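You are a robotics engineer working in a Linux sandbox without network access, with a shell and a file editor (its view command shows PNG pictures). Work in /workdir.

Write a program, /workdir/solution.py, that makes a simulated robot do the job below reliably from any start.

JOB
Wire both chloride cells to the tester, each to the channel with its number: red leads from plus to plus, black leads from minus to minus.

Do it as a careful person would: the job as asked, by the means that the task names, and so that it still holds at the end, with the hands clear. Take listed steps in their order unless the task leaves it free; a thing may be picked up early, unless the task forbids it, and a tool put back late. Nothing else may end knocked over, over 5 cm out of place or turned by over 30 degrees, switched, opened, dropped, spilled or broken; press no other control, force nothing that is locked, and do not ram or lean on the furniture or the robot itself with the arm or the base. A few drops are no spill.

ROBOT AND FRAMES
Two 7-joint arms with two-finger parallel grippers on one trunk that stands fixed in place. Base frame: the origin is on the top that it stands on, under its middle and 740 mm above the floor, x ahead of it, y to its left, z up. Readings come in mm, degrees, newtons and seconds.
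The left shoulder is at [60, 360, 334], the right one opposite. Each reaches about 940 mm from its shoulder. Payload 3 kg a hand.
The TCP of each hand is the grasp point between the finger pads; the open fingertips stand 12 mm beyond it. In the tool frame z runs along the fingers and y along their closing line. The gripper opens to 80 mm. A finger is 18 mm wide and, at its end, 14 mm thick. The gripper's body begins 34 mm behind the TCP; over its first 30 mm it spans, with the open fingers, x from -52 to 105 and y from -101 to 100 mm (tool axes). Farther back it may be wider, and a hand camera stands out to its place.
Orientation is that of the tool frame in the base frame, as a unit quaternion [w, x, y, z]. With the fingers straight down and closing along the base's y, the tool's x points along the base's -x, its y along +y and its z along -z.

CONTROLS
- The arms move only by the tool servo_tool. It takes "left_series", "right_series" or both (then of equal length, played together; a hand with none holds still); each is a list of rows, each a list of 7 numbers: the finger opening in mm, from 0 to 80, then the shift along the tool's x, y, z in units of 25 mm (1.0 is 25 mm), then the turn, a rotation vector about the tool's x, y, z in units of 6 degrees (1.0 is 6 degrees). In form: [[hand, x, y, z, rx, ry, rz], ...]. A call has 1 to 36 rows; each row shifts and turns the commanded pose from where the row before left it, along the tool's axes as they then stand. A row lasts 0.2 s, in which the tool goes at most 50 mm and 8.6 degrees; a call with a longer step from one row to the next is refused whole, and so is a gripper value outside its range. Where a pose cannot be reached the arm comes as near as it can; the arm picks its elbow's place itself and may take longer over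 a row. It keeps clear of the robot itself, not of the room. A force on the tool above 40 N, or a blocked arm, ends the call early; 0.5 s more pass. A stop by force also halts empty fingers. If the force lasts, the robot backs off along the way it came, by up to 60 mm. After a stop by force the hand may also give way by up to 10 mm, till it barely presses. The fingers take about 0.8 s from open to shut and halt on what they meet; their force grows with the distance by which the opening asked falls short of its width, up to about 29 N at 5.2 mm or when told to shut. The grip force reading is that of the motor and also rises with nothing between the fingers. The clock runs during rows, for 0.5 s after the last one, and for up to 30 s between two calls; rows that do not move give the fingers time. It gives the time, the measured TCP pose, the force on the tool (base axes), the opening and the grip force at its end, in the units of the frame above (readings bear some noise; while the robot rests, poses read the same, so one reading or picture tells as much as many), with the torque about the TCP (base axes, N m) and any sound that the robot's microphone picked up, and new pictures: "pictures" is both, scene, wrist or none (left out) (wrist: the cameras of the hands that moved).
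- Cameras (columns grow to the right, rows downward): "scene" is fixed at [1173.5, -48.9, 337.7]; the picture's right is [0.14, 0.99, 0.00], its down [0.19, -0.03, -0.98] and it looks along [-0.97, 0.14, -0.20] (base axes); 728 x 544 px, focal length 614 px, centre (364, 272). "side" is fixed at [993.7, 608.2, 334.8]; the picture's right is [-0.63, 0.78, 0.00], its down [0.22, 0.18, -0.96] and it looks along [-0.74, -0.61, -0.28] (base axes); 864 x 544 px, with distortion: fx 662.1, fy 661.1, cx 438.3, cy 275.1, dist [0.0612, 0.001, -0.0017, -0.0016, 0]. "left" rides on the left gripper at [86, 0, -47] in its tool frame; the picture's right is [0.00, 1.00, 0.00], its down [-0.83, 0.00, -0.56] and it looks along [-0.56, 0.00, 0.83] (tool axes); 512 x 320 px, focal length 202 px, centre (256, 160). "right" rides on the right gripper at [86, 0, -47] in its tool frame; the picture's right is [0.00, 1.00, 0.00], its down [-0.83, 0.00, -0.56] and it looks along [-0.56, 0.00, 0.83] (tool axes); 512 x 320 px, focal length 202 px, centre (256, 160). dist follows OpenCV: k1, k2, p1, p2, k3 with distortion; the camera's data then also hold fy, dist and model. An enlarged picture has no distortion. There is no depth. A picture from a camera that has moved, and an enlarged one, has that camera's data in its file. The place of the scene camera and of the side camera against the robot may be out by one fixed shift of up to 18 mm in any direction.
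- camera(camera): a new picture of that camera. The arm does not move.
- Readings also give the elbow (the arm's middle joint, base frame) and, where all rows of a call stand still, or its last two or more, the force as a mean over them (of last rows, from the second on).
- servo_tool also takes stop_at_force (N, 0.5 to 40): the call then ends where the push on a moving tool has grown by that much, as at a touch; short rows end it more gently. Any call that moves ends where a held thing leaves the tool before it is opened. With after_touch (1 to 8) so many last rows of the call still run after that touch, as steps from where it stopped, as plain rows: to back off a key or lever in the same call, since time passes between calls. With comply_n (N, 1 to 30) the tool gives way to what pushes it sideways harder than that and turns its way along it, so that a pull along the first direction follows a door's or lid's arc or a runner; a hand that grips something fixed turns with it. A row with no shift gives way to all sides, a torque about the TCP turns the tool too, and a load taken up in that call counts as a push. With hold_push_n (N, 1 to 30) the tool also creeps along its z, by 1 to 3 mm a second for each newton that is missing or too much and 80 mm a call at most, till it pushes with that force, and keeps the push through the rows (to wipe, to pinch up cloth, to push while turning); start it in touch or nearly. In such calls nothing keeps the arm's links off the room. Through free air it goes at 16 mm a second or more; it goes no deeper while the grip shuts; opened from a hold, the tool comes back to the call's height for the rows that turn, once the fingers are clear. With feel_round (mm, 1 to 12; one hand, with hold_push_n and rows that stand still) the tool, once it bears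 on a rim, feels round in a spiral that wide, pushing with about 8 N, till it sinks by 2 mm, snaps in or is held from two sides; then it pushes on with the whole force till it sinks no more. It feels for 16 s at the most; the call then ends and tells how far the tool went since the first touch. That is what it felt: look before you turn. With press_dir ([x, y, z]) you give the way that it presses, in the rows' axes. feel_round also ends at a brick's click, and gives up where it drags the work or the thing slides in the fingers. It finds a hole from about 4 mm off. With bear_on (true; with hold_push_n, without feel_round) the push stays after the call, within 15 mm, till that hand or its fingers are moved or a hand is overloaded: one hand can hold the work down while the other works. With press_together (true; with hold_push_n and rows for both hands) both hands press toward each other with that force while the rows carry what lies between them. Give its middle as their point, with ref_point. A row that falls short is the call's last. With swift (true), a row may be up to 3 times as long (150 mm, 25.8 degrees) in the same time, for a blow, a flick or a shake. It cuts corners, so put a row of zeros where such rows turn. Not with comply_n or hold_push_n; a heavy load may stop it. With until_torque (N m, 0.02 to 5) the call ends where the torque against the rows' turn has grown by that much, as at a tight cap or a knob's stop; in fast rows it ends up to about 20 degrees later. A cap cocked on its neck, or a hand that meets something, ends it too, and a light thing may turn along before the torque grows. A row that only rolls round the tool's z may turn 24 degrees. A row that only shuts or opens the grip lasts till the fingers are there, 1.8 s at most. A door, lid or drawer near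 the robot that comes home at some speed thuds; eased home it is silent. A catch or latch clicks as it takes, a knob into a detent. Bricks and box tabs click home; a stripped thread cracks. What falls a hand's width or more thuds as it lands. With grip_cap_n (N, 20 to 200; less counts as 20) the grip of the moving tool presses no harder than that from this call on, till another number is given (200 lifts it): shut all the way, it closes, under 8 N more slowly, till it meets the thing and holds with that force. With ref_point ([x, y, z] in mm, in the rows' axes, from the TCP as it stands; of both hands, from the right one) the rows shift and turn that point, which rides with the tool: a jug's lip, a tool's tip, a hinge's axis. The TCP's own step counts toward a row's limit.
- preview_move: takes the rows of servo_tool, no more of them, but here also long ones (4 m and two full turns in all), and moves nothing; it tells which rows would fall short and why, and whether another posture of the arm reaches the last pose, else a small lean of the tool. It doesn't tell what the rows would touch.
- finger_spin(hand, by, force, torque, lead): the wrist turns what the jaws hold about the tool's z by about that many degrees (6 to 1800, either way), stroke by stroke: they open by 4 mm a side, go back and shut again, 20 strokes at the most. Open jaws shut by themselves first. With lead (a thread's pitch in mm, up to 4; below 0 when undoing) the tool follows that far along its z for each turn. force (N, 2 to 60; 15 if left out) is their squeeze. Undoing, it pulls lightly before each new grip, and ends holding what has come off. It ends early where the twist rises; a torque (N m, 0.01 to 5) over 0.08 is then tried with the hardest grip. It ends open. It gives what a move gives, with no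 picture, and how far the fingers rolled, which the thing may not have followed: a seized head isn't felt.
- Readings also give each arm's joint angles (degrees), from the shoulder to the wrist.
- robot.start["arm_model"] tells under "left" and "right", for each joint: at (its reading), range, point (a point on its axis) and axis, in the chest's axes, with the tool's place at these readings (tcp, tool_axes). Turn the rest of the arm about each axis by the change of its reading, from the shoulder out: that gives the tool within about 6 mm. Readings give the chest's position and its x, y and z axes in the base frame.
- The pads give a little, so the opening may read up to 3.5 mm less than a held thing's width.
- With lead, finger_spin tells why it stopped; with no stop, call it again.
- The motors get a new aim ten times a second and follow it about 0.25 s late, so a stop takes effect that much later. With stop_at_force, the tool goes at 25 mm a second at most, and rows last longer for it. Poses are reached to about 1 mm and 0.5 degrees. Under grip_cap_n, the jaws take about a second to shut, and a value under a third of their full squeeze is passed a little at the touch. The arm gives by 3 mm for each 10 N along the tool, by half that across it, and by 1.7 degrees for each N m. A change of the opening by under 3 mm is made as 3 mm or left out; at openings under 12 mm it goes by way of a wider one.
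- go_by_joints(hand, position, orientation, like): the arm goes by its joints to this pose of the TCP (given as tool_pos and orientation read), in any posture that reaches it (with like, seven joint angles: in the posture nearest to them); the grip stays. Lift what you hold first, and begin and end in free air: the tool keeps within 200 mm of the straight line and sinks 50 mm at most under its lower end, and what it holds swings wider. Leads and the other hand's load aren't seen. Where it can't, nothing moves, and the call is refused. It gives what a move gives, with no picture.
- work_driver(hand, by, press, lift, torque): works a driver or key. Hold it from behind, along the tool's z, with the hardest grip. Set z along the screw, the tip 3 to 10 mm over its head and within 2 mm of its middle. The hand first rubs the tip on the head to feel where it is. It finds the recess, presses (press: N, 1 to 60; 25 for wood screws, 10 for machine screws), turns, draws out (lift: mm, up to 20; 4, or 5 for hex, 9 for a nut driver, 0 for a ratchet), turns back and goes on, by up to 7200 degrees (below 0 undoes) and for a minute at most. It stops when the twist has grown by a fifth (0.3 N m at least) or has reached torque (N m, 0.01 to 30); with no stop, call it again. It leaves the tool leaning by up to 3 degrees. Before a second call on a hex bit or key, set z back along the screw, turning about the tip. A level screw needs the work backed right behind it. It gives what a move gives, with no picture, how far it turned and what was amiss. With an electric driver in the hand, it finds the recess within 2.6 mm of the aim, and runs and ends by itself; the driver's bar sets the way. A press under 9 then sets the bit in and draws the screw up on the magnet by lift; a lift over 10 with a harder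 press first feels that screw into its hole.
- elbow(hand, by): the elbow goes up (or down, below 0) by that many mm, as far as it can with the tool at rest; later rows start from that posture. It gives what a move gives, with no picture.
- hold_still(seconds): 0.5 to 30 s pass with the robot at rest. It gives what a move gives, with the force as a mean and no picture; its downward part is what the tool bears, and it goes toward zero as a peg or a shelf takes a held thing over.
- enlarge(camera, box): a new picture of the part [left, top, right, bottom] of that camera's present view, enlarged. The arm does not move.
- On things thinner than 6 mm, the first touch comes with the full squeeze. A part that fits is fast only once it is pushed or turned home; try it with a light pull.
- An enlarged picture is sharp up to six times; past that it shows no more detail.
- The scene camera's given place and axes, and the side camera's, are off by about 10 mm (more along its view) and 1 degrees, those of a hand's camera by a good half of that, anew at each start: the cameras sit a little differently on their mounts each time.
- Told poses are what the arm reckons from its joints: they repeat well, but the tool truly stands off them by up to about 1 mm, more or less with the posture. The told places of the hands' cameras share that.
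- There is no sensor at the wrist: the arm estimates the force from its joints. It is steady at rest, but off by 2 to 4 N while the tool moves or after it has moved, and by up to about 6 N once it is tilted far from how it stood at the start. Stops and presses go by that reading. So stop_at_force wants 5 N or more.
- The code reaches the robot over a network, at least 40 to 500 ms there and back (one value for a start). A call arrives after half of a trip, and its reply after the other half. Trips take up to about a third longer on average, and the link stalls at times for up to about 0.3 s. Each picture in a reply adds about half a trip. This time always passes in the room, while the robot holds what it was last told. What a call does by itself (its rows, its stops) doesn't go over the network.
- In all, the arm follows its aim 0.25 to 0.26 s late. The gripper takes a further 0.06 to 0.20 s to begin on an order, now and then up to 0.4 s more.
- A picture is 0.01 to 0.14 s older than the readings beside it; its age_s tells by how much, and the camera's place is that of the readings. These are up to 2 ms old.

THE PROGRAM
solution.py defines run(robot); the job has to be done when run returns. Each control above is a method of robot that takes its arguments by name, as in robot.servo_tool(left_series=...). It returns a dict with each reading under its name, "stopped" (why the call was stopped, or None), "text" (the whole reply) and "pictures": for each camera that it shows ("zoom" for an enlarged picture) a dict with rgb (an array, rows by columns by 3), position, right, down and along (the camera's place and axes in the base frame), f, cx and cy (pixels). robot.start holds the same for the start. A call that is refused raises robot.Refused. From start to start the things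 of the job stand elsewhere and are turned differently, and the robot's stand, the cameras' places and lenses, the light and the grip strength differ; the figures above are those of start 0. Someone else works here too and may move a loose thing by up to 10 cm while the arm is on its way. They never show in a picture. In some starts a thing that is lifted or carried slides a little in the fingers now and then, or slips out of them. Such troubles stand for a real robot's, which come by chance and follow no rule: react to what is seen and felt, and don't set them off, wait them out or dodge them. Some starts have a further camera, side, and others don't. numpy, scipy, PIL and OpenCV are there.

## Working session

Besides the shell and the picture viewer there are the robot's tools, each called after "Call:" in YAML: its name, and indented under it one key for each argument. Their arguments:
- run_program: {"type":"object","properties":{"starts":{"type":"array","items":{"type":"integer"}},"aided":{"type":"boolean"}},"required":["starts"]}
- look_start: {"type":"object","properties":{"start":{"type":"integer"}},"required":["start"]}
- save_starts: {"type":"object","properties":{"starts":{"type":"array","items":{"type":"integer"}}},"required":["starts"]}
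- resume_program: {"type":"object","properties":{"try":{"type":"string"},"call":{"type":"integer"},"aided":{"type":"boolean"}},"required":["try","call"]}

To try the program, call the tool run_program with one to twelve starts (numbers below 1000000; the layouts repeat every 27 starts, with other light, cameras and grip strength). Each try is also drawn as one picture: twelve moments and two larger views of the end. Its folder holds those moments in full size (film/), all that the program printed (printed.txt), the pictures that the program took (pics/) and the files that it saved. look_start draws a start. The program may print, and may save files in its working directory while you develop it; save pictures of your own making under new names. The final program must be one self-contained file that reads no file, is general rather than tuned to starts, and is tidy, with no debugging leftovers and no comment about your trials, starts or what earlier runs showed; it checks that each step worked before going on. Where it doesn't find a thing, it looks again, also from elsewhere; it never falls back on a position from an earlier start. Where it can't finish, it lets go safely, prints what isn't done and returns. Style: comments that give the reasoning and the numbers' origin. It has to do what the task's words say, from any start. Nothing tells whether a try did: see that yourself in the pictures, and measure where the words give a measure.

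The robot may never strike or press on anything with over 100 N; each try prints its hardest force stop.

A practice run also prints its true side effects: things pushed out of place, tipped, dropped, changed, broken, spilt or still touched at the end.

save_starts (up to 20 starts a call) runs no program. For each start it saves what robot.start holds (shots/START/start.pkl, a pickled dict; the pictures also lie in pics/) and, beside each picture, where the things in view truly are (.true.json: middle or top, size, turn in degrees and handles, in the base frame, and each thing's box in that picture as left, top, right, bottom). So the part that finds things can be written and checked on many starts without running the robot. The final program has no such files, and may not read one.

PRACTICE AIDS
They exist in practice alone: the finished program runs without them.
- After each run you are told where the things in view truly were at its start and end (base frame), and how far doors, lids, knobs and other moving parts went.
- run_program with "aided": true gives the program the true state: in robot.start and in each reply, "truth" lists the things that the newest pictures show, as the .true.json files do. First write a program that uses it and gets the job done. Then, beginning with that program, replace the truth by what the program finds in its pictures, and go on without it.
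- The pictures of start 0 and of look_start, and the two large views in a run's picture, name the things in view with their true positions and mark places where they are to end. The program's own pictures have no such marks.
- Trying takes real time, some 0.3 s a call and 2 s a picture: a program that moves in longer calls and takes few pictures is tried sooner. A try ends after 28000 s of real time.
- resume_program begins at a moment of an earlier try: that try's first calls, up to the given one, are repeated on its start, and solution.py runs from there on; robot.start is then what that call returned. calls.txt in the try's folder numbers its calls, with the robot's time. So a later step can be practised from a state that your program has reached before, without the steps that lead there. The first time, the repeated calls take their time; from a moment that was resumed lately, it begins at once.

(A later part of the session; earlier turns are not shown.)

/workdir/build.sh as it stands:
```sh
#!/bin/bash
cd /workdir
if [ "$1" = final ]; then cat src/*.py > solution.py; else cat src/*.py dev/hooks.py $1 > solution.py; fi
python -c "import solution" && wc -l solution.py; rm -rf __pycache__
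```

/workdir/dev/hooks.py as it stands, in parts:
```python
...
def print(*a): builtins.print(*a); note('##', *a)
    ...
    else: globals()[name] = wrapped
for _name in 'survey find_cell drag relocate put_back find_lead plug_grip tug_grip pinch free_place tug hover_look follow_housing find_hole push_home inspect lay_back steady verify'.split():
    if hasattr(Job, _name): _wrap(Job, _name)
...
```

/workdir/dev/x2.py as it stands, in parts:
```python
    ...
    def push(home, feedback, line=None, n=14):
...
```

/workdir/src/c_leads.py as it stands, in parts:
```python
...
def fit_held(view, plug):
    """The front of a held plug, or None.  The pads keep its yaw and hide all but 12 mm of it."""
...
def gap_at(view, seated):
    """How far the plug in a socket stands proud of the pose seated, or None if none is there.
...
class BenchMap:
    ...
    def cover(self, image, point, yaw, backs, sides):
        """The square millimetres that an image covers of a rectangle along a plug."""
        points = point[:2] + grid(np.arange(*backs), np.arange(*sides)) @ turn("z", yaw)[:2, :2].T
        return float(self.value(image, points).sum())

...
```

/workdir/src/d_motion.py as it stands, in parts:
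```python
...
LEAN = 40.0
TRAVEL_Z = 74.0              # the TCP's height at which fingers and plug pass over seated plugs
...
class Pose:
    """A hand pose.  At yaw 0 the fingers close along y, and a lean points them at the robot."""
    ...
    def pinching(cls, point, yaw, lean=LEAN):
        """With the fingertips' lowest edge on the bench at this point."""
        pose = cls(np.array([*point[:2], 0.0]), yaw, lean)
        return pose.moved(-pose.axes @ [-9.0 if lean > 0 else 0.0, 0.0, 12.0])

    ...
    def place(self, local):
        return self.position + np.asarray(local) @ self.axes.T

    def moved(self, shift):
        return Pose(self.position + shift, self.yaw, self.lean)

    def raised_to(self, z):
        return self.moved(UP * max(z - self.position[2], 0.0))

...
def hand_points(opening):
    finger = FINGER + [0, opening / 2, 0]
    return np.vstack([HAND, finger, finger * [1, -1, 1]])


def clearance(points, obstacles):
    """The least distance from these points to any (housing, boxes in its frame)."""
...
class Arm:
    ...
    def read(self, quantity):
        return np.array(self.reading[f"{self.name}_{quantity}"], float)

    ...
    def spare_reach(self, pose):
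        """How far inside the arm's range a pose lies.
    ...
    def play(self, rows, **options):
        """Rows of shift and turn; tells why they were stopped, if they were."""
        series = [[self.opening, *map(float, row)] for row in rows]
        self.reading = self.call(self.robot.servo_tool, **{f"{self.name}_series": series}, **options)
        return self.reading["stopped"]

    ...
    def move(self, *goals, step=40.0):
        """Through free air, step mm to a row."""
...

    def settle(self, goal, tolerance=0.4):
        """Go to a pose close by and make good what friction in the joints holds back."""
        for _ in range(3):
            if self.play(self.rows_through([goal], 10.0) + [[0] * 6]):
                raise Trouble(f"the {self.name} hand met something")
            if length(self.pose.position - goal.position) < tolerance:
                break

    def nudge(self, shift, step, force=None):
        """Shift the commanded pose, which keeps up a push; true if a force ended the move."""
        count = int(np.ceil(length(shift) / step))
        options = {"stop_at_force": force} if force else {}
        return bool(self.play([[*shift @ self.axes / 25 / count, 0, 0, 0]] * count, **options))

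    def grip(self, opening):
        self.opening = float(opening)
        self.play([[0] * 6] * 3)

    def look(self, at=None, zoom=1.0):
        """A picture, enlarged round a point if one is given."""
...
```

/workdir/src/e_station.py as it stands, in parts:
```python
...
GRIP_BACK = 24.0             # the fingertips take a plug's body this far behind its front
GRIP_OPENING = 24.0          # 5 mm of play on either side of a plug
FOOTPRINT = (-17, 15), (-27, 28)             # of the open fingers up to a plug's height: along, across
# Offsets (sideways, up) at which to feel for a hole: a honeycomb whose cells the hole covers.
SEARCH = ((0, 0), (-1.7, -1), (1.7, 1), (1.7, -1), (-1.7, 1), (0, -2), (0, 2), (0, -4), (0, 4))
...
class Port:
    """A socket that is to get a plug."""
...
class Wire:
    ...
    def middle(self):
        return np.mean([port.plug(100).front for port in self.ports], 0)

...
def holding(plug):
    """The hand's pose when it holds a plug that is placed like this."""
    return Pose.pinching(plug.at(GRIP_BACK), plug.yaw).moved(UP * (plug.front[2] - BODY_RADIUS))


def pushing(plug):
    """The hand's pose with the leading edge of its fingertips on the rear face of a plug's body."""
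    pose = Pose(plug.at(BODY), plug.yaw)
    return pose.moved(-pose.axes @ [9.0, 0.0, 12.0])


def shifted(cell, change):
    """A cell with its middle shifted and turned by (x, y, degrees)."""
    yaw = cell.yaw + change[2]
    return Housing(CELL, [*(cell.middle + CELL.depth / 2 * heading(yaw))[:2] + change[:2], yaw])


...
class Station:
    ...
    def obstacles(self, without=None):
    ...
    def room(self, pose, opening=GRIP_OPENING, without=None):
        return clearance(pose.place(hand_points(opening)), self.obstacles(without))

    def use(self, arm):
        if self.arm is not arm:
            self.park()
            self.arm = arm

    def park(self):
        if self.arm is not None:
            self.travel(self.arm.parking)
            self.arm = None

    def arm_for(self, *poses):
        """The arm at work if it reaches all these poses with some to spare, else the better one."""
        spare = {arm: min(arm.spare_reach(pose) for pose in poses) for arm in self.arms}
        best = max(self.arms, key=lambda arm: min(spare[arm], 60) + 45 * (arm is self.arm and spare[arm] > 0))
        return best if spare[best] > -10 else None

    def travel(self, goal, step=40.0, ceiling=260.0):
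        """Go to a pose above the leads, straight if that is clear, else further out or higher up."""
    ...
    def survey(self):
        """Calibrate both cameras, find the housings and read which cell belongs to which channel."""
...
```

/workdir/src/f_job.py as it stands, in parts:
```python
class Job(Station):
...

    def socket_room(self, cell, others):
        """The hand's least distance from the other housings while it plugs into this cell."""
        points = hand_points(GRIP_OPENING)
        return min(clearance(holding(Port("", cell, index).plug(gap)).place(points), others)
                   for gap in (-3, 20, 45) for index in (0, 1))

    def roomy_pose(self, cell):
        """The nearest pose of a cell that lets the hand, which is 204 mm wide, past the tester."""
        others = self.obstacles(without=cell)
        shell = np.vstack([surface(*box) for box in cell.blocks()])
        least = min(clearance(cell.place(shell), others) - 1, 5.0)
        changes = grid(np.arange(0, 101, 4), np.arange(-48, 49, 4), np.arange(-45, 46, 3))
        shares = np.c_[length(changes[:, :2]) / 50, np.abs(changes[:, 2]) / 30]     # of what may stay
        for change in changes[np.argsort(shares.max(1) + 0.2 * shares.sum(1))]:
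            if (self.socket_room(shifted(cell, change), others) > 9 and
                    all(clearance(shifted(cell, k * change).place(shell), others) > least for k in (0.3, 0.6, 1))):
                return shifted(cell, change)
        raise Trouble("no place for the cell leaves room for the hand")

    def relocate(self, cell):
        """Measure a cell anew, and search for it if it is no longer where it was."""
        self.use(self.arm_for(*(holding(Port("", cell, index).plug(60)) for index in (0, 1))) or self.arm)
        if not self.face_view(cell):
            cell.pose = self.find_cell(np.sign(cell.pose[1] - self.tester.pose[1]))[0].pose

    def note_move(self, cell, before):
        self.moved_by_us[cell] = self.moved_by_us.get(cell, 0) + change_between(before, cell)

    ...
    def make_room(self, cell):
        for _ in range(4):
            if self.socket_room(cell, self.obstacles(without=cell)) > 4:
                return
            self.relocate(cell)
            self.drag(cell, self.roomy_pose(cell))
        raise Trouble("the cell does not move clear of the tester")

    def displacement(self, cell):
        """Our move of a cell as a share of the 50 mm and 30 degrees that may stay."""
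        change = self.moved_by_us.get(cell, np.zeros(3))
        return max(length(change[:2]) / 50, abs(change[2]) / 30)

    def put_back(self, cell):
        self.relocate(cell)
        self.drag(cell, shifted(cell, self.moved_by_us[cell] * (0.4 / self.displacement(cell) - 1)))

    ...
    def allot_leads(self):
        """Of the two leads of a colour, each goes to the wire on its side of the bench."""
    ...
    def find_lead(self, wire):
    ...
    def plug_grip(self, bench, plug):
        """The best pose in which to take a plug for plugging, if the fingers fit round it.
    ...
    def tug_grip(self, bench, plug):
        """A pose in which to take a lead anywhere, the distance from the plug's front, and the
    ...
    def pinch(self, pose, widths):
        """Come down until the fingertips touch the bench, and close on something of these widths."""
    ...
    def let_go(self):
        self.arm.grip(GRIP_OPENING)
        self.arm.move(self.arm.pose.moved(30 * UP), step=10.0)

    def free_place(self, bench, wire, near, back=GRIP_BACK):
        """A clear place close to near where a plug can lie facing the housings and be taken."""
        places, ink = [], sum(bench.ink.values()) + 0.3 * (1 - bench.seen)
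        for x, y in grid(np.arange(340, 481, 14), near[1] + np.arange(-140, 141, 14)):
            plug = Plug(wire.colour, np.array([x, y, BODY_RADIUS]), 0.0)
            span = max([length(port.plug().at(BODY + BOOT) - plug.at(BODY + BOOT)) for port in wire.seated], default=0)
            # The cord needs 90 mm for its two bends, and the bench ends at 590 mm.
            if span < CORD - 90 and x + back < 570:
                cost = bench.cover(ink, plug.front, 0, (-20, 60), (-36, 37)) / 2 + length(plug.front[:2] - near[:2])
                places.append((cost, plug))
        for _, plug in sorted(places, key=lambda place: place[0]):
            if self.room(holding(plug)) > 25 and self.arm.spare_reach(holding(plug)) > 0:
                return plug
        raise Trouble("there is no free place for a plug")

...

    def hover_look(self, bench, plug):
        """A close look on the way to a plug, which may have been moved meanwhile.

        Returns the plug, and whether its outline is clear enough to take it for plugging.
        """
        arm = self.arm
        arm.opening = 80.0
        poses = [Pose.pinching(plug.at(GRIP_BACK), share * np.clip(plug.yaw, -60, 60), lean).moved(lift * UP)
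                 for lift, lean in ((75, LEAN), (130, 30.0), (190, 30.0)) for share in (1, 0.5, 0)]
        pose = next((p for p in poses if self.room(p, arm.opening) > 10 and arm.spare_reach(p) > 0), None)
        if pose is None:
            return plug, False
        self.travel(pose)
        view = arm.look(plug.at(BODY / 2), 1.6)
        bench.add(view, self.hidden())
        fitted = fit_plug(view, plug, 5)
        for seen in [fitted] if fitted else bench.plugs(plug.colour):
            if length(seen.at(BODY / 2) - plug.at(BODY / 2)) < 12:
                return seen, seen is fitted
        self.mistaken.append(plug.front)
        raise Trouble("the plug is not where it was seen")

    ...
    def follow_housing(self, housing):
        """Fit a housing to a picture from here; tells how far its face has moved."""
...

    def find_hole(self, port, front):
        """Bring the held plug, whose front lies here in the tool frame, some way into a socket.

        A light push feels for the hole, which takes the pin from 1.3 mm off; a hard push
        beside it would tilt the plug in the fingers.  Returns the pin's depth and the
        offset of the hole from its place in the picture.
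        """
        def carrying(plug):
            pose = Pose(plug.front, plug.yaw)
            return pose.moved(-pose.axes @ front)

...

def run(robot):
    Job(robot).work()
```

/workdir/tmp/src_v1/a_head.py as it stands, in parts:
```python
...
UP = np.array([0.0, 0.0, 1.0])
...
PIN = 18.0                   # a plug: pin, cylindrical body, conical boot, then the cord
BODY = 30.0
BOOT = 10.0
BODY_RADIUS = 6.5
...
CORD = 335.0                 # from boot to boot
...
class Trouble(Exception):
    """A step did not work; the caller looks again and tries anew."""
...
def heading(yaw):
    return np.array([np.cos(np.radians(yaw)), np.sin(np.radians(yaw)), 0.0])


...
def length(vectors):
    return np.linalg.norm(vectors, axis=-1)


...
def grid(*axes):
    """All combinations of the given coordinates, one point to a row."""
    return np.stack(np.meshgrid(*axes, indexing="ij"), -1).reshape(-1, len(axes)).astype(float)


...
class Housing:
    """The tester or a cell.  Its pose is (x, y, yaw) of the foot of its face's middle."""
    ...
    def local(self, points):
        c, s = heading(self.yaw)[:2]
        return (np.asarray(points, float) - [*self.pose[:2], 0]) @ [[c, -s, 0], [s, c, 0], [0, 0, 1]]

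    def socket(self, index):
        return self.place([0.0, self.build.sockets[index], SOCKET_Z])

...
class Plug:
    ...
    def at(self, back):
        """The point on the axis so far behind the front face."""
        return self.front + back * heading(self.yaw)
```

```bash
cd /workdir && python - <<'EOF'
p='src/f_job.py'; s=open(p).read()
a=s.index('    def find_hole('); b=s.index('def run(robot)')
s=s[:a]+'''    def line_up(self, port, front):
        """Hold the pin 4 mm before a socket, going by close pictures of socket and plug.

        front tells where the plug's front should lie in the tool frame; the measured place
        is returned with the hand's pose for it.
        """
        arm = self.arm
        self.travel(carrying(port.plug(PIN + 42), front).raised_to(TRAVEL_Z), step=20.0, ceiling=TRAVEL_Z)
        self.follow_housing(port.housing)
        if port.housing is not self.tester and self.socket_room(port.housing) < 3:
            raise Trouble("the hand no longer fits before the cell")
        arm.move(carrying(port.plug(PIN + 8), front), step=10.0)
        held = Plug(port.plug().colour, arm.pose.place(front), arm.pose.yaw)
        seen = fit_held(arm.look(held.at(8), 3.0), held) if arm.width > 9 else None
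        if seen is None or length(seen - held.front) > 5:
            raise Trouble("the plug has slipped in the fingers")
        return front + (seen - held.front) @ arm.axes

    def depth(self, port, front):
        """How far the pin of the held plug is in a socket."""
        return PIN - port.housing.local(self.arm.pose.place(front))[0]

    def find_hole(self, port, front):
        """Feel for the hole with a light push; a hard one beside it would tilt the plug."""
        arm, out = self.arm, heading(port.housing.yaw)
        for aside, up in SEARCH:
            start = carrying(port.plug(PIN + 4), front).moved(aside * heading(port.housing.yaw + 90) + up * UP)
            arm.settle(start)
            # A stop relaxes the arm, so a pin that only rubbed in the hole goes on at a second push.
            for _ in range(2):
                arm.nudge((self.depth(port, front) - 12) * out, 2.0, force=8)
                if not 1.5 < self.depth(port, front) < 8:
                    break
            if self.depth(port, front) > 4.5:
                return
            arm.move(start, step=5.0)
        raise Trouble("the pin does not find the hole")

    def push_home(self, port, front):
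        """Push the held plug until it snaps in, twisting it to and fro under the load.

        The socket's spring takes 12 N.  Friction on the pin can double that, but vanishes
        along the pin while it turns, which keeps the push below the 18 N that slide a cell.
        """
        arm, out = self.arm, heading(port.housing.yaw)
        for level in (12.0, 14.0, 16.0, 18.0):
            for _ in range(5):
                missing = level - arm.read("contact_force") @ out
                if missing < 1 or self.depth(port, front) > PIN + 3:
                    break
                # Arm and pads give 1 mm to 2 N, and the leaning hand rises by a sixth of that.
                arm.nudge(min(missing / 2, 4.0) * (-out - UP / 6), 2.0)
                if arm.heard("snap"):
                    return
            arm.twist(out, front, TWIST)
            if arm.heard("snap"):
                return
        raise Trouble("the plug does not snap in")

    def inspect(self, port):
        """How far the plug in a socket stands proud, or None if there is none."""
        pose = holding(port.plug(PIN + 42)).raised_to(TRAVEL_Z + 10)
        self.use(self.arm_for(pose) or self.arm)
        self.travel(pose)
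        self.follow_housing(port.housing)
        return gap_at(self.arm.look(port.plug().at(20), 3.0), port.plug())

    def insert(self, bench, wire, port, front):
        """Plug the plug in the hand into a port, or else lay it back on the bench."""
        housing, before = port.housing, None
        try:
            front = self.line_up(port, front)
            before = Housing(housing.build, housing.pose)
            self.find_hole(port, front)
            self.push_home(port, front)
            port.seated = True
            self.let_go()
            print("SEAT", port.name, self.inspect(port))
        except Trouble:
            if not port.seated:
                self.lay_back(bench, wire, port)
            if housing is not self.tester:
                self.relocate(housing)
            raise
        finally:
            if before and housing is not self.tester:
                self.note_move(housing, before)

    def lay_back(self, bench, wire, port):
        """Put the plug in the hand on the bench, where it will settle for a new grip."""
        arm = self.arm
        arm.nudge(36 * heading(arm.pose.yaw), 4.0)
        wire.spot = port.plug(110).front
        self.set_down(self.free_place(bench, wire, wire.spot, GRIP_BACK, 0.0, LEAN))

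    def plug_in(self, wire):
        """One attempt at the next plug of a wire."""
        bench, plugs = self.find_lead(wire)
        ports = [port for port in wire.ports if not port.seated]
        if len(plugs) == 2:      # keep their order, so that the cord gets no twist
            plugs.sort(key=lambda plug: plug.front[1])
            # The plug left lying is disturbed least if the two end about 150 mm apart.
            choices = sorted(zip(plugs, ports, plugs[::-1]), key=lambda c: abs(length(c[1].plug().front - c[2].front) - 150))
        else:
            choices = [(plugs[0], min(ports, key=lambda port: length(port.plug().front - plugs[0].front)))]
        plug, port = max(choices, key=lambda c: self.plug_grip(bench, c[0]) is not None)[:2]
        lying = holding(Plug(plug.colour, plug.front, np.clip(plug.yaw, -60, 60)))
        arm = self.arm_for(lying, holding(port.plug()), holding(port.plug(PIN + 42)))
        self.use(arm or self.arm_for(lying) or self.arm)
        plug, clear = self.hover_look(bench, plug)
        pose = self.plug_grip(bench, plug) if clear and arm else None
        if pose is None or arm.spare_reach(pose) < -10:
            return self.tug(bench, wire, plug, port)
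        self.pinch(pose, (10.4, 13.6))       # the 13 mm body, less the give of the pads
        tips = pose.place([-9.0, 0, 12])
        front = tips + BODY_RADIUS * UP - length(tips[:2] - plug.front[:2]) * heading(pose.yaw)
        self.insert(bench, wire, port, (front - arm.pose.position) @ arm.axes)

    def work(self):
        self.survey()
        self.allot_leads()
        for wire in sorted(self.wires, key=lambda w: -self.arm.side * w.middle[1]):
            cell = next(port.housing for port in wire.ports if port.housing is not self.tester)
            for _ in range(8):
                try:
                    if not wire.done:
                        self.make_room(cell)
                        self.plug_in(wire)
                except Trouble as trouble:
                    print("TROUBLE", trouble)
        for cell in self.cells:
            if self.displacement(cell) > 0.8:
                self.put_back(cell)
        self.park()
        print("END", [p.name for p in self.ports if not p.seated], list(self.moved_by_us.values()))


'''+s[b:]
a=s.index('    def free_place('); b=s.index('    def hover_look(')
s=s[:a]+'''    def free_place(self, bench, wire, near, back, yaw, lean):
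        """The hand's pose for laying a plug, facing the housings, in a clear place close to near.

        The hand holds the lead back mm from the plug's front and is to end at this yaw and lean.
        """
        places, ink = [], sum(bench.ink.values()) + 0.3 * (1 - bench.seen)
        for x, y in grid(np.arange(340, 481, 14), near[1] + np.arange(-140, 141, 14)):
            plug = Plug(wire.colour, np.array([x, y, BODY_RADIUS]), 0.0)
            span = max([length(port.plug().at(BODY + BOOT) - plug.at(BODY + BOOT)) for port in wire.seated], default=0)
            # The cord needs 90 mm for its two bends, and the bench ends at 590 mm.
            if span < CORD - 90 and x + back < 570:
                cost = bench.cover(ink, plug.front, 0, (-20, 60), (-36, 37)) / 2 + length(plug.front[:2] - near[:2])
                places.append((cost, plug))
        for _, plug in sorted(places, key=lambda place: place[0]):
            pose = Pose.pinching(plug.at(back), yaw, lean)
            if min(self.room(holding(plug)), self.room(pose)) > 25 and self.arm.spare_reach(pose) > 0:
                wire.spot = plug.front
                return pose
        raise Trouble("there is no free place for a plug")

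    def set_down(self, pose):
        """Lay what the fingers hold on the bench, drawing it out straight, and let go."""
        arm = self.arm
        try:
            self.travel(pose.moved([-15, 0, 18]), step=20.0, ceiling=TRAVEL_Z)
            arm.nudge(pose.position + 2 * UP - arm.pose.position, 3.0, force=6)
        finally:
            self.let_go()

    def tug(self, bench, wire, plug, port):
        """Pull a plug that is covered, askew or hemmed in to a place where it can be taken."""
        pose, back, flip = self.tug_grip(bench, plug)
        self.use(self.arm_for(pose))
        near = np.array([max(plug.front[0], 420), np.clip(port.plug().front[1], plug.front[1] - 300, plug.front[1] + 300)])
        goal = self.free_place(bench, wire, near, back, np.sign(pose.yaw) * flip / 2, pose.lean)
        self.pinch(pose, (2, 25))
        self.set_down(goal)

'''+s[b:]
s=s.replace('''    def socket_room(self, cell, others):
        """The hand's least distance from the other housings while it plugs into this cell."""
        points = hand_points(GRIP_OPENING)
        return min(clearance(holding(Port("", cell, index).plug(gap)).place(points), others)''','''    def socket_room(self, cell, others=None):
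        """The hand's least distance from the other housings while it plugs into this cell."""
        points, others = hand_points(GRIP_OPENING), others or self.obstacles(without=cell)
        return min(clearance(holding(Port("", cell, index).plug(gap)).place(points), others)''')
s=s.replace("self.socket_room(shifted(cell, change), others) > 9","self.socket_room(shifted(cell, change), others) > 11")
s=s.replace("if self.socket_room(cell, self.obstacles(without=cell)) > 4:","if self.socket_room(cell) > 6:")
open(p,'w').write(s)
p='src/e_station.py'; s=open(p).read()
a=s.index('def pushing('); b=s.index('def shifted(')
s=s[:a]+'''def carrying(plug, front):
    """The same for a plug whose front is known to lie here in the tool frame."""
    pose = Pose(plug.front, plug.yaw)
    return pose.moved(-pose.axes @ front)


'''+s[b:]
s=s.replace("FOOTPRINT =","TWIST = 4.0                  # of a plug in its socket; that swings the hand's body by 6 mm\nFOOTPRINT =")
open(p,'w').write(s)
p='src/d_motion.py'; s=open(p).read()
s=s.replace('''    def grip(self, opening):''','''    def twist(self, axis, point, degrees):
        """Five times to and fro about an axis through a point in the tool frame."""
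        turns = np.diff([0, 1, 0, -1] * 5 + [0]) * degrees / 6
        self.play([[0, 0, 0, *k * axis @ self.axes] for k in turns], ref_point=[float(v) for v in point])

    def heard(self, sound):
        return sound in str(self.reading.get("heard"))

    def grip(self, opening):''')
s=s.replace("def settle(self, goal, tolerance=0.4):","def settle(self, goal):").replace("< tolerance:","< 0.6:")
open(p,'w').write(s)
p='dev/hooks.py'; s=open(p).read()
s=s.replace("follow_housing find_hole","follow_housing line_up find_hole")
open(p,'w').write(s)
EOF
./build.sh
```

```text
1494 solution.py
```

Call:
run_program:
  starts: [0,1,2,3,4,5]
  aided: true

```text
start 0: the program ran to its end; ended at 392 s after 256 calls; force stops 0; side effects: none; picture: runs/018_start0/film.png
truly, at the start (base frame, mm): black lead middle [509.0, -234.0, 3.0]; black plug middle [408.0, -304.0, 7.0], turned 94.0 degrees; black plug middle [399.0, -181.0, 7.0], turned 94.0 degrees; red lead middle [492.0, 121.0, 4.0]; red plug middle [425.0, 19.0, 7.0], turned 116.0 degrees; red plug middle [369.0, 129.0, 7.0], turned 117.0 degrees; black lead middle [551.0, 26.0, 3.0]; black plug middle [447.0, -40.0, 7.0], turned 92.0 degrees; black plug middle [443.0, 84.0, 7.0], turned 92.0 degrees; red lead middle [534.0, 419.0, 3.0]; red plug middle [477.0, 310.0, 7.0], turned 122.0 degrees; red plug middle [411.0, 415.0, 7.0], turned 122.0 degrees; chloride cell middle [242.0, 318.0, 72.0], turned 88.0 degrees; chloride cell middle [235.0, -205.0, 72.0], turned 92.0 degrees
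truly, at the end (base frame, mm): black lead middle [415.0, -150.0, 23.0]; black plug middle [313.0, -248.0, 45.0], turned 93.0 degrees; black plug middle [326.0, -49.0, 45.0], turned 90.0 degrees; red lead middle [417.0, -71.0, 25.0]; red plug middle [308.0, -154.0, 45.0], turned 93.0 degrees; red plug middle [326.0, 13.0, 45.0], turned 90.0 degrees; black lead middle [419.0, 179.0, 23.0]; black plug middle [326.0, 87.0, 45.0], turned 90.0 degrees; black plug middle [316.0, 268.0, 45.0], turned 88.0 degrees; red lead middle [416.0, 255.0, 26.0]; red plug middle [327.0, 149.0, 45.0], turned 90.0 degrees; red plug middle [319.0, 362.0, 45.0], turned 88.0 degrees; chloride cell middle [242.0, 318.0, 72.0], turned 88.0 degrees
SEAT cell 1 minus -0.5
SEAT channel 1 minus -0.75
SEAT channel 1 plus -0.75
TROUBLE the plug has slipped in the fingers
SEAT cell 1 plus -0.75
SEAT cell 2 minus -1.25
SEAT channel 2 minus -1.0
SEAT channel 2 plus -0.75
SEAT cell 2 plus -1.25
END [] [array([-0.5,  0.5,  0.4]), array([-0.1,  0.3,  0. ])]

start 1: the program crashed; ended at 633 s after 355 calls; force stops 1, the hardest at 40 N; side effects: none; picture: runs/018_start1/film.png
truly, at the start (base frame, mm): black lead middle [470.0, -68.0, 3.0]; black plug middle [349.0, -80.0, 7.0], turned 66.0 degrees; black plug middle [402.0, 39.0, 7.0], turned 60.0 degrees; red lead middle [492.0, 72.0, 4.0]; red plug middle [414.0, -27.0, 7.0], turned 113.0 degrees; red plug middle [370.0, 105.0, 7.0], turned 104.0 degrees; black lead middle [493.0, 255.0, 3.0]; black plug middle [377.0, 215.0, 7.0], turned 78.0 degrees; black plug middle [401.0, 336.0, 7.0], turned 78.0 degrees; red lead middle [607.0, 287.0, -1.0]; red plug middle [494.0, 237.0, 7.0], turned 84.0 degrees; red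 plug middle [510.0, 359.0, 6.0], turned 84.0 degrees; chloride cell middle [255.0, 415.0, 72.0], turned 80.0 degrees
truly, at the end (base frame, mm): black lead middle [381.0, -60.0, 21.0]; black plug middle [256.0, -158.0, 45.0], turned 102.0 degrees; black plug middle [326.0, 51.0, 45.0], turned 90.0 degrees; red lead middle [376.0, 15.0, 29.0]; red plug middle [236.0, -65.0, 45.0], turned 102.0 degrees; red plug middle [326.0, 113.0, 45.0], turned 90.0 degrees; black lead middle [423.0, 271.0, 22.0]; black plug middle [327.0, 187.0, 45.0], turned 90.0 degrees; black plug middle [320.0, 358.0, 45.0], turned 83.0 degrees; red lead middle [425.0, 346.0, 26.0]; red plug middle [327.0, 249.0, 45.0], turned 90.0 degrees; red plug middle [332.0, 452.0, 45.0], turned 83.0 degrees; chloride cell middle [170.0, -128.0, 72.0], turned 102.0 degrees
SEAT channel 1 minus -0.75
SEAT cell 1 minus -0.25
SEAT channel 1 plus -1.0
SEAT cell 1 plus 0.25
SEAT cell 2 minus -1.75
SEAT channel 2 minus 0.25
SEAT cell 2 plus -0.5
TROUBLE the pin does not find the hole
SEAT channel 2 plus 0.0
Traceback (most recent call last):
  File "solution.py", line 1424, in run
    Job(robot).work()
    ~~~~~~~~~~~~~~~^^
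  File "solution.py", line 1418, in work
    self.put_back(cell)
    ~~~~~~~~~~~~~^^^^^^
  File "solution.py", line 1475, in wrapped
    try: r = fn(*a, **k)
             ~~^^^^^^^^^
  File "solution.py", line 1111, in put_back
    self.drag(cell, shifted(cell, self.moved_by_us[cell] * (0.4 / self.displacement(cell) - 1)))
    ~~~~~~~~~^^^^^^^^^^^^^^^^^^^^^^^^^^^^^^^^^^^^^^^^^^^^^^^^^^^^^^^^^^^^^^^^^^^^^^^^^^^^^^^^^^^
  File "solution.py", line 1475, in wrapped
    try: r = fn(*a, **k)
             ~~^^^^^^^^^
  File "solution.py", line 1088, in drag
    arm.move(*start.steps_to(end, 4.0, 1.5))
    ~~~~~~~~^^^^^^^^^^^^^^^^^^^^^^^^^^^^^^^^
  File "solution.py", line 750, in move
    raise Trouble(f"the {self.name} hand was stopped: {stopped}")
<run_path>.Trouble: the left hand was stopped: stopped in row 10 (left hand): the force on the tool passed its limit at 40 N (the readings are from after the stop); the commanded pose is now the measured one

start 2: the program ran to its end; ended at 550 s after 305 calls; force stops 0; side effects: none; picture: runs/018_start2/film.png
truly, at the start (base frame, mm): black lead middle [514.0, -317.0, 3.0]; black plug middle [457.0, -426.0, 7.0], turned 122.0 degrees; black plug middle [391.0, -321.0, 7.0], turned 122.0 degrees; red lead middle [538.0, -86.0, 4.0]; red plug middle [468.0, -188.0, 7.0], turned 118.0 degrees; red plug middle [421.0, -83.0, 7.0], turned 121.0 degrees; black lead middle [525.0, 26.0, 3.0]; black plug middle [421.0, -25.0, 7.0], turned 82.0 degrees; black plug middle [419.0, 96.0, 7.0], turned 84.0 degrees; red lead middle [518.0, 262.0, 3.0]; red plug middle [410.0, 205.0, 7.0], turned 88.0 degrees; red plug middle [415.0, 328.0, 7.0], turned 88.0 degrees; chloride cell middle [241.0, -321.0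, 72.0], turned 91.0 degrees
truly, at the end (base frame, mm): black lead middle [414.0, -260.0, 24.0]; black plug middle [319.0, -366.0, 45.0], turned 91.0 degrees; black plug middle [326.0, -149.0, 45.0], turned 90.0 degrees; red lead middle [413.0, -161.0, 28.0]; red plug middle [316.0, -271.0, 45.0], turned 91.0 degrees; red plug middle [326.0, -87.0, 45.0], turned 90.0 degrees; black lead middle [393.0, 20.0, 32.0]; black plug middle [326.0, -13.0, 45.0], turned 90.0 degrees; black plug middle [329.0, 156.0, 45.0], turned 78.0 degrees; red lead middle [432.0, 140.0, 23.0]; red plug middle [326.0, 49.0, 45.0], turned 90.0 degrees; red plug middle [348.0, 249.0, 45.0], turned 78.0 degrees; chloride cell middle [241.0, -321.0, 72.0], turned 91.0 degrees; chloride cell middle [264.0, 218.0, 72.0], turned 78.0 degrees
SEAT cell 1 minus -0.5
SEAT channel 1 minus -0.75
SEAT channel 1 plus -0.75
SEAT cell 1 plus -0.75
TROUBLE the pin does not find the hole
SEAT channel 2 minus -1.0
SEAT cell 2 minus -0.75
SEAT cell 2 plus -1.0
SEAT channel 2 plus -1.0
END [] [array([-0.3,  0.1, -0. ]), array([ 7.7, -2.5,  6.8])]

start 3: the program ran to its end; ended at 378 s after 244 calls; force stops 0; side effects: none; picture: runs/018_start3/film.png
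truly, at the start (base frame, mm): black lead middle [551.0, -101.0, 3.0]; black plug middle [451.0, -172.0, 7.0], turned 95.0 degrees; black plug middle [441.0, -48.0, 7.0], turned 95.0 degrees; red lead middle [547.0, 108.0, 4.0]; red plug middle [425.0, 94.0, 7.0], turned 66.0 degrees; red plug middle [475.0, 207.0, 6.0], turned 67.0 degrees; black lead middle [527.0, 219.0, 3.0]; black plug middle [422.0, 155.0, 7.0], turned 90.0 degrees; black plug middle [419.0, 279.0, 7.0], turned 91.0 degrees; red lead middle [563.0, 489.0, 3.0]; red plug middle [502.0, 383.0, 7.0], turned 120.0 degrees; red plug middle [440.0, 490.0, 7.0], turned 120.0 degrees; chloride cell middle [253.0, 407.0, 72.0], turned 106.0 degrees
truly, at the end (base frame, mm): black lead middle [375.0, -80.0, 25.0]; black plug middle [259.0, -194.0, 45.0], turned 95.0 degrees; black plug middle [327.0, 51.0, 45.0], turned 90.0 degrees; red lead middle [380.0, -1.0, 29.0]; red plug middle [251.0, -100.0, 45.0], turned 94.0 degrees; red plug middle [327.0, 113.0, 45.0], turned 90.0 degrees; black lead middle [425.0, 289.0, 22.0]; black plug middle [326.0, 187.0, 45.0], turned 90.0 degrees; black plug middle [339.0, 382.0, 45.0], turned 106.0 degrees; red lead middle [407.0, 373.0, 29.0]; red plug middle [326.0, 249.0, 45.0], turned 90.0 degrees; red plug middle [312.0, 474.0, 45.0], turned 106.0 degrees; chloride cell middle [252.0, 407.0, 72.0], turned 106.0 degrees
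SEAT cell 1 minus -0.25
SEAT channel 1 minus 0.0
SEAT channel 1 plus 0.0
SEAT cell 1 plus -1.0
SEAT channel 2 minus -0.5
SEAT cell 2 minus -0.75
SEAT cell 2 plus -1.0
SEAT channel 2 plus -0.25
END [] [array([  6.1, -32.2, -20.6]), array([-0.6,  0.3,  0.4])]

start 4: the program ran to its end; ended at 503 s after 317 calls; force stops 0; side effects: none; picture: runs/018_start4/film.png
truly, at the start (base frame, mm): black lead middle [568.0, -349.0, 2.0]; black plug middle [451.0, -387.0, 7.0], turned 77.0 degrees; black plug middle [478.0, -266.0, 7.0], turned 77.0 degrees; red lead middle [526.0, -106.0, 3.0]; red plug middle [466.0, -198.0, 7.0], turned 109.0 degrees; red plug middle [394.0, -101.0, 7.0], turned 113.0 degrees; black lead middle [543.0, -116.0, 4.0]; black plug middle [406.0, -133.0, 7.0], turned 72.0 degrees; black plug middle [493.0, -5.0, 7.0], turned 60.0 degrees; red lead middle [515.0, 124.0, 3.0]; red plug middle [397.0, 91.0, 7.0], turned 75.0 degrees; red plug middle [428.0, 211.0, 7.0], turned 75.0 degrees; chloride cell middle [258.0, -397.0, 72.0], turned 105.0 degrees; chloride cell middle [207.0, 120.0, 72.0], turned 84.0 degrees
truly, at the end (base frame, mm): black lead middle [435.0, -328.0, 21.0]; black plug middle [349.0, -425.0, 45.0], turned 97.0 degrees; black plug middle [327.0, -249.0, 45.0], turned 90.0 degrees; red lead middle [418.0, -221.0, 26.0]; red plug middle [337.0, -331.0, 45.0], turned 97.0 degrees; red plug middle [326.0, -187.0, 45.0], turned 90.0 degrees; black lead middle [391.0, -45.0, 33.0]; black plug middle [326.0, -113.0, 45.0], turned 90.0 degrees; black plug middle [296.0, 78.0, 45.0], turned 95.0 degrees; red lead middle [395.0, 72.0, 29.0]; red plug middle [326.0, -51.0, 45.0], turned 90.0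 degrees; red plug middle [286.0, 173.0, 45.0], turned 95.0 degrees; chloride cell middle [267.0, -387.0, 72.0], turned 97.0 degrees
SEAT channel 1 minus -1.0
SEAT cell 1 minus -0.5
SEAT channel 1 plus -1.0
TROUBLE the plug does not snap in
SEAT cell 1 plus -1.0
SEAT channel 2 minus -1.0
SEAT cell 2 minus -0.5
SEAT cell 2 plus -0.5
SEAT channel 2 plus -1.0
END [] [array([ 8.4, 10.2, -8.5]), array([ 8.3, -1.5, 11.5])]

start 5: the program ran to its end; ended at 372 s after 250 calls; force stops 0; side effects: none; picture: runs/018_start5/film.png
truly, at the start (base frame, mm): black lead middle [562.0, -106.0, 4.0]; black plug middle [472.0, -186.0, 7.0], turned 104.0 degrees; black plug middle [444.0, -69.0, 6.0], turned 97.0 degrees; red lead middle [491.0, -86.0, 3.0]; red plug middle [367.0, -88.0, 7.0], turned 60.0 degrees; red plug middle [431.0, 18.0, 7.0], turned 63.0 degrees; black lead middle [506.0, 97.0, 3.0]; black plug middle [383.0, 93.0, 7.0], turned 61.0 degrees; black plug middle [443.0, 202.0, 7.0], turned 61.0 degrees; red lead middle [559.0, 342.0, 3.0]; red plug middle [460.0, 270.0, 7.0], turned 96.0 degrees; red plug middle [448.0, 394.0, 7.0], turned 96.0 degrees; chloride cell middle [263.0, 320.0, 72.0], turned 94.0 degrees
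truly, at the end (base frame, mm): black lead middle [417.0, -163.0, 26.0]; black plug middle [330.0, -292.0, 45.0], turned 104.0 degrees; black plug middle [326.0, -49.0, 45.0], turned 90.0 degrees; red lead middle [411.0, -88.0, 23.0]; red plug middle [308.0, -200.0, 45.0], turned 104.0 degrees; red plug middle [326.0, 13.0, 45.0], turned 90.0 degrees; black lead middle [431.0, 170.0, 31.0]; black plug middle [326.0, 87.0, 45.0], turned 90.0 degrees; black plug middle [343.0, 278.0, 45.0], turned 93.0 degrees; red lead middle [421.0, 262.0, 25.0]; red plug middle [326.0, 149.0, 45.0], turned 90.0 degrees; red plug middle [336.0, 373.0, 45.0], turned 93.0 degrees; chloride cell middle [263.0, 320.0, 72.0], turned 94.0 degrees; chloride cell middle [245.0, -265.0, 72.0], turned 104.0 degrees
SEAT channel 1 minus -0.75
SEAT cell 1 minus -0.75
SEAT channel 1 plus -1.0
SEAT cell 1 plus 0.25
SEAT channel 2 minus -1.0
SEAT cell 2 minus -0.5
SEAT cell 2 plus -1.25
SEAT channel 2 plus -1.25
END [] [array([ 16.3, -16.5, -15.8]), array([ 0.1,  0. , -0. ])]
```

```bash
cd /workdir && tail -n 22 runs/018_start1/log.txt | cut -c1-210; grep -h -E " drag \[|tug \[|!!" runs/018_start*/log.txt | cut -c1-200; grep -c "nudge<find_hole" runs/018_start*/log.txt
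```

```text
 598.8 c334 v75      l move<let_go<insert 3 [339.1 247.9  82.8] y0.3 l40.1 w23.4 F [-2.   0.7 -0.4]  
 600.5 c335 v75      l move<travel<inspect 4 [401.6 248.8  83.5] y0.3 l40.2 w23.4 F [-0.5  1.7  0.9]  
 600.5 c336 v76 follow_housing [H[317.1 149.1   0.3]] -> 0.1
 600.5 c337 v77 inspect [channel 2 plus] -> 0.0
 600.5 c337 v77 ## SEAT channel 2 plus 0.0
 605.1 c338 v77      l move<travel<face_view 13 [ 373.4 -146.4  143.6] y-1.5 l57.6 w23.4 F [-0.5  2.4  0.7]  
 605.1 c339 v78 relocate [H[ 237.  -142.4   -1.7]] -> None
 608.5 c340 v78      l move<travel<drag 6 [257.6 -97.7 157.9] y-0.7 l35.0 w61.6 F [-1.3 -0.1  0.1]  
 611.2 c341 v78      l nudge<drag 8 [237.8 -96.4 129.3] y-0.6 l35.2 w61.6 F [-0.2  1.7  1.2]  
 613.0 c342 v78      l grip<drag 3 [237.4 -95.6 128.9] y-0.7 l35.2 w45.0 F [-0.9  6.9  1.4]  
 616.1 c343 v78      l move<drag 10 [224.  -68.  129.4] y12.3 l34.6 w45.0 F [-2.8  1.9 -1.2] stopped in row 10 (left hand): the force on the tool passed its limit at 40 N (the readings are from after the stop);
 617.8 c344 v78      l grip<drag 3 [224.  -68.  129.3] y12.2 l34.8 w61.9 F [-0.2 -0.8 -1.2]  
 619.2 c345 v78      l move<drag 3 [249.2 -62.8 166. ] y12.2 l34.8 w61.9 F [-0.5  1.  -0.8]  
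 621.5 c346 v78      l move<travel<face_view 6 [ 373.6 -146.6  142.4] y-0.9 l57.9 w61.9 F [-1.7  1.7  0.6]  
 624.0 c348 v79      l move<travel<face_view 5 [366.1 -99.7 142.6] y19.2 l57.8 w61.9 F [-1.5 -0.2  0.6]  
 626.4 c350 v80      l move<travel<face_view 5 [342.7 -58.3 142. ] y39.3 l58.2 w61.9 F [-1.4  1.   0.2]  
 629.5 c352 v81      l move<travel<search 8 [ 460.8 -111.5  176.6] y-0.2 l58.2 w61.9 F [-2.2  1.2 -0.6]  
 632.0 c354 v82      l move<travel<face_view 5 [366.8 -86.6 142.9] y12.6 l57.6 w61.9 F [-1.6  0.9  1.1]  
 632.0 c355 v83 find_cell [-1.0] -> [H[ 235.6 -115.1   12.5], view]
 632.0 c355 v83 relocate [H[ 237.8 -144.3   -0.8]] -> None
 632.0 c355 v83 drag [H[ 237.8 -144.3   -0.8], H[ 230.9 -111.5   12.5]] !! the left hand was stopped: stopped in row 10 (left hand): the force on the tool passed its limit at 40 N (the readings are from after t
 632.0 c355 v83 put_back [H[ 237.  -142.4   -1.7]] !! the left hand was stopped: stopped in row 10 (left hand): the force on the tool passed its limit at 40 N (the readings are from after the stop); the command
 182.6 c123 v39 line_up [cell 1 plus, [10.6  0.1 20.8]] !! the plug has slipped in the fingers
  97.8 c48 v19 drag [H[222.  -80.5  23.7], H[ 235.5 -146.9   -0.3]] -> None
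 252.6 c134 v39 tug [map[3, 12, 26, 28], Wire(cell 1 plus), Plug(r [364.1 -62.8] 21 s1.00), cell 1 plus] -> None
 316.9 c170 v47 drag [H[321.4 402.1  -9.8], H[321.9 405.4  -6.8]] -> None
 476.6 c257 v67 tug [map[], Wire(channel 2 plus), Plug(r [436.5 217.4] 48 s1.00), channel 2 plus] -> None
 547.1 c305 v71 find_hole [channel 2 plus, [13.5 -0.4 22.7]] !! the pin does not find the hole
 632.0 c355 v83 drag [H[ 237.8 -144.3   -0.8], H[ 230.9 -111.5   12.5]] !! the left hand was stopped: stopped in row 10 (left hand): the force on the tool passed its limit at 40 N (the readings are fr
 632.0 c355 v83 put_back [H[ 237.  -142.4   -1.7]] !! the left hand was stopped: stopped in row 10 (left hand): the force on the tool passed its limit at 40 N (the readings are from after the stop); t
 261.8 c144 v43 drag [H[318.6 200.  -18.2], H[332.4 206.5 -12.2]] -> None
 331.8 c190 v47 find_hole [channel 2 minus, [12.7  0.7 22. ]] !! the pin does not find the hole
 501.5 c280 v67 tug [map[], Wire(channel 2 plus), Plug(r [396.2 204.2] -38 s1.00), channel 2 plus] -> None
  82.1 c48 v19 drag [H[232.5 -93.1  24.6], H[ 238.3 -152.1    3.6]] -> None
  76.0 c48 v19 drag [H[ 321.1 -381.7   15.3], H[ 329.9 -385.    12.3]] -> None
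 267.4 c173 v41 push_home [cell 1 plus, [12.8 -0.4 22.9]] !! the plug does not snap in
 335.7 c215 v50 drag [H[271.7 113.   -5.6], H[283.6 126.5   6.4]] -> None
  76.4 c48 v19 drag [H[ 285.4 -215.5   29.7], H[ 303.8 -255.2   14.7]] -> None
 332.5 c226 v63 tug [map[], Wire(channel 2 plus), Plug(r [449.2 260. ] 19 s1.00), channel 2 plus] -> None
runs/018_start0/log.txt:10
runs/018_start1/log.txt:21
runs/018_start2/log.txt:19
runs/018_start3/log.txt:8
runs/018_start4/log.txt:19
runs/018_start5/log.txt:9
```

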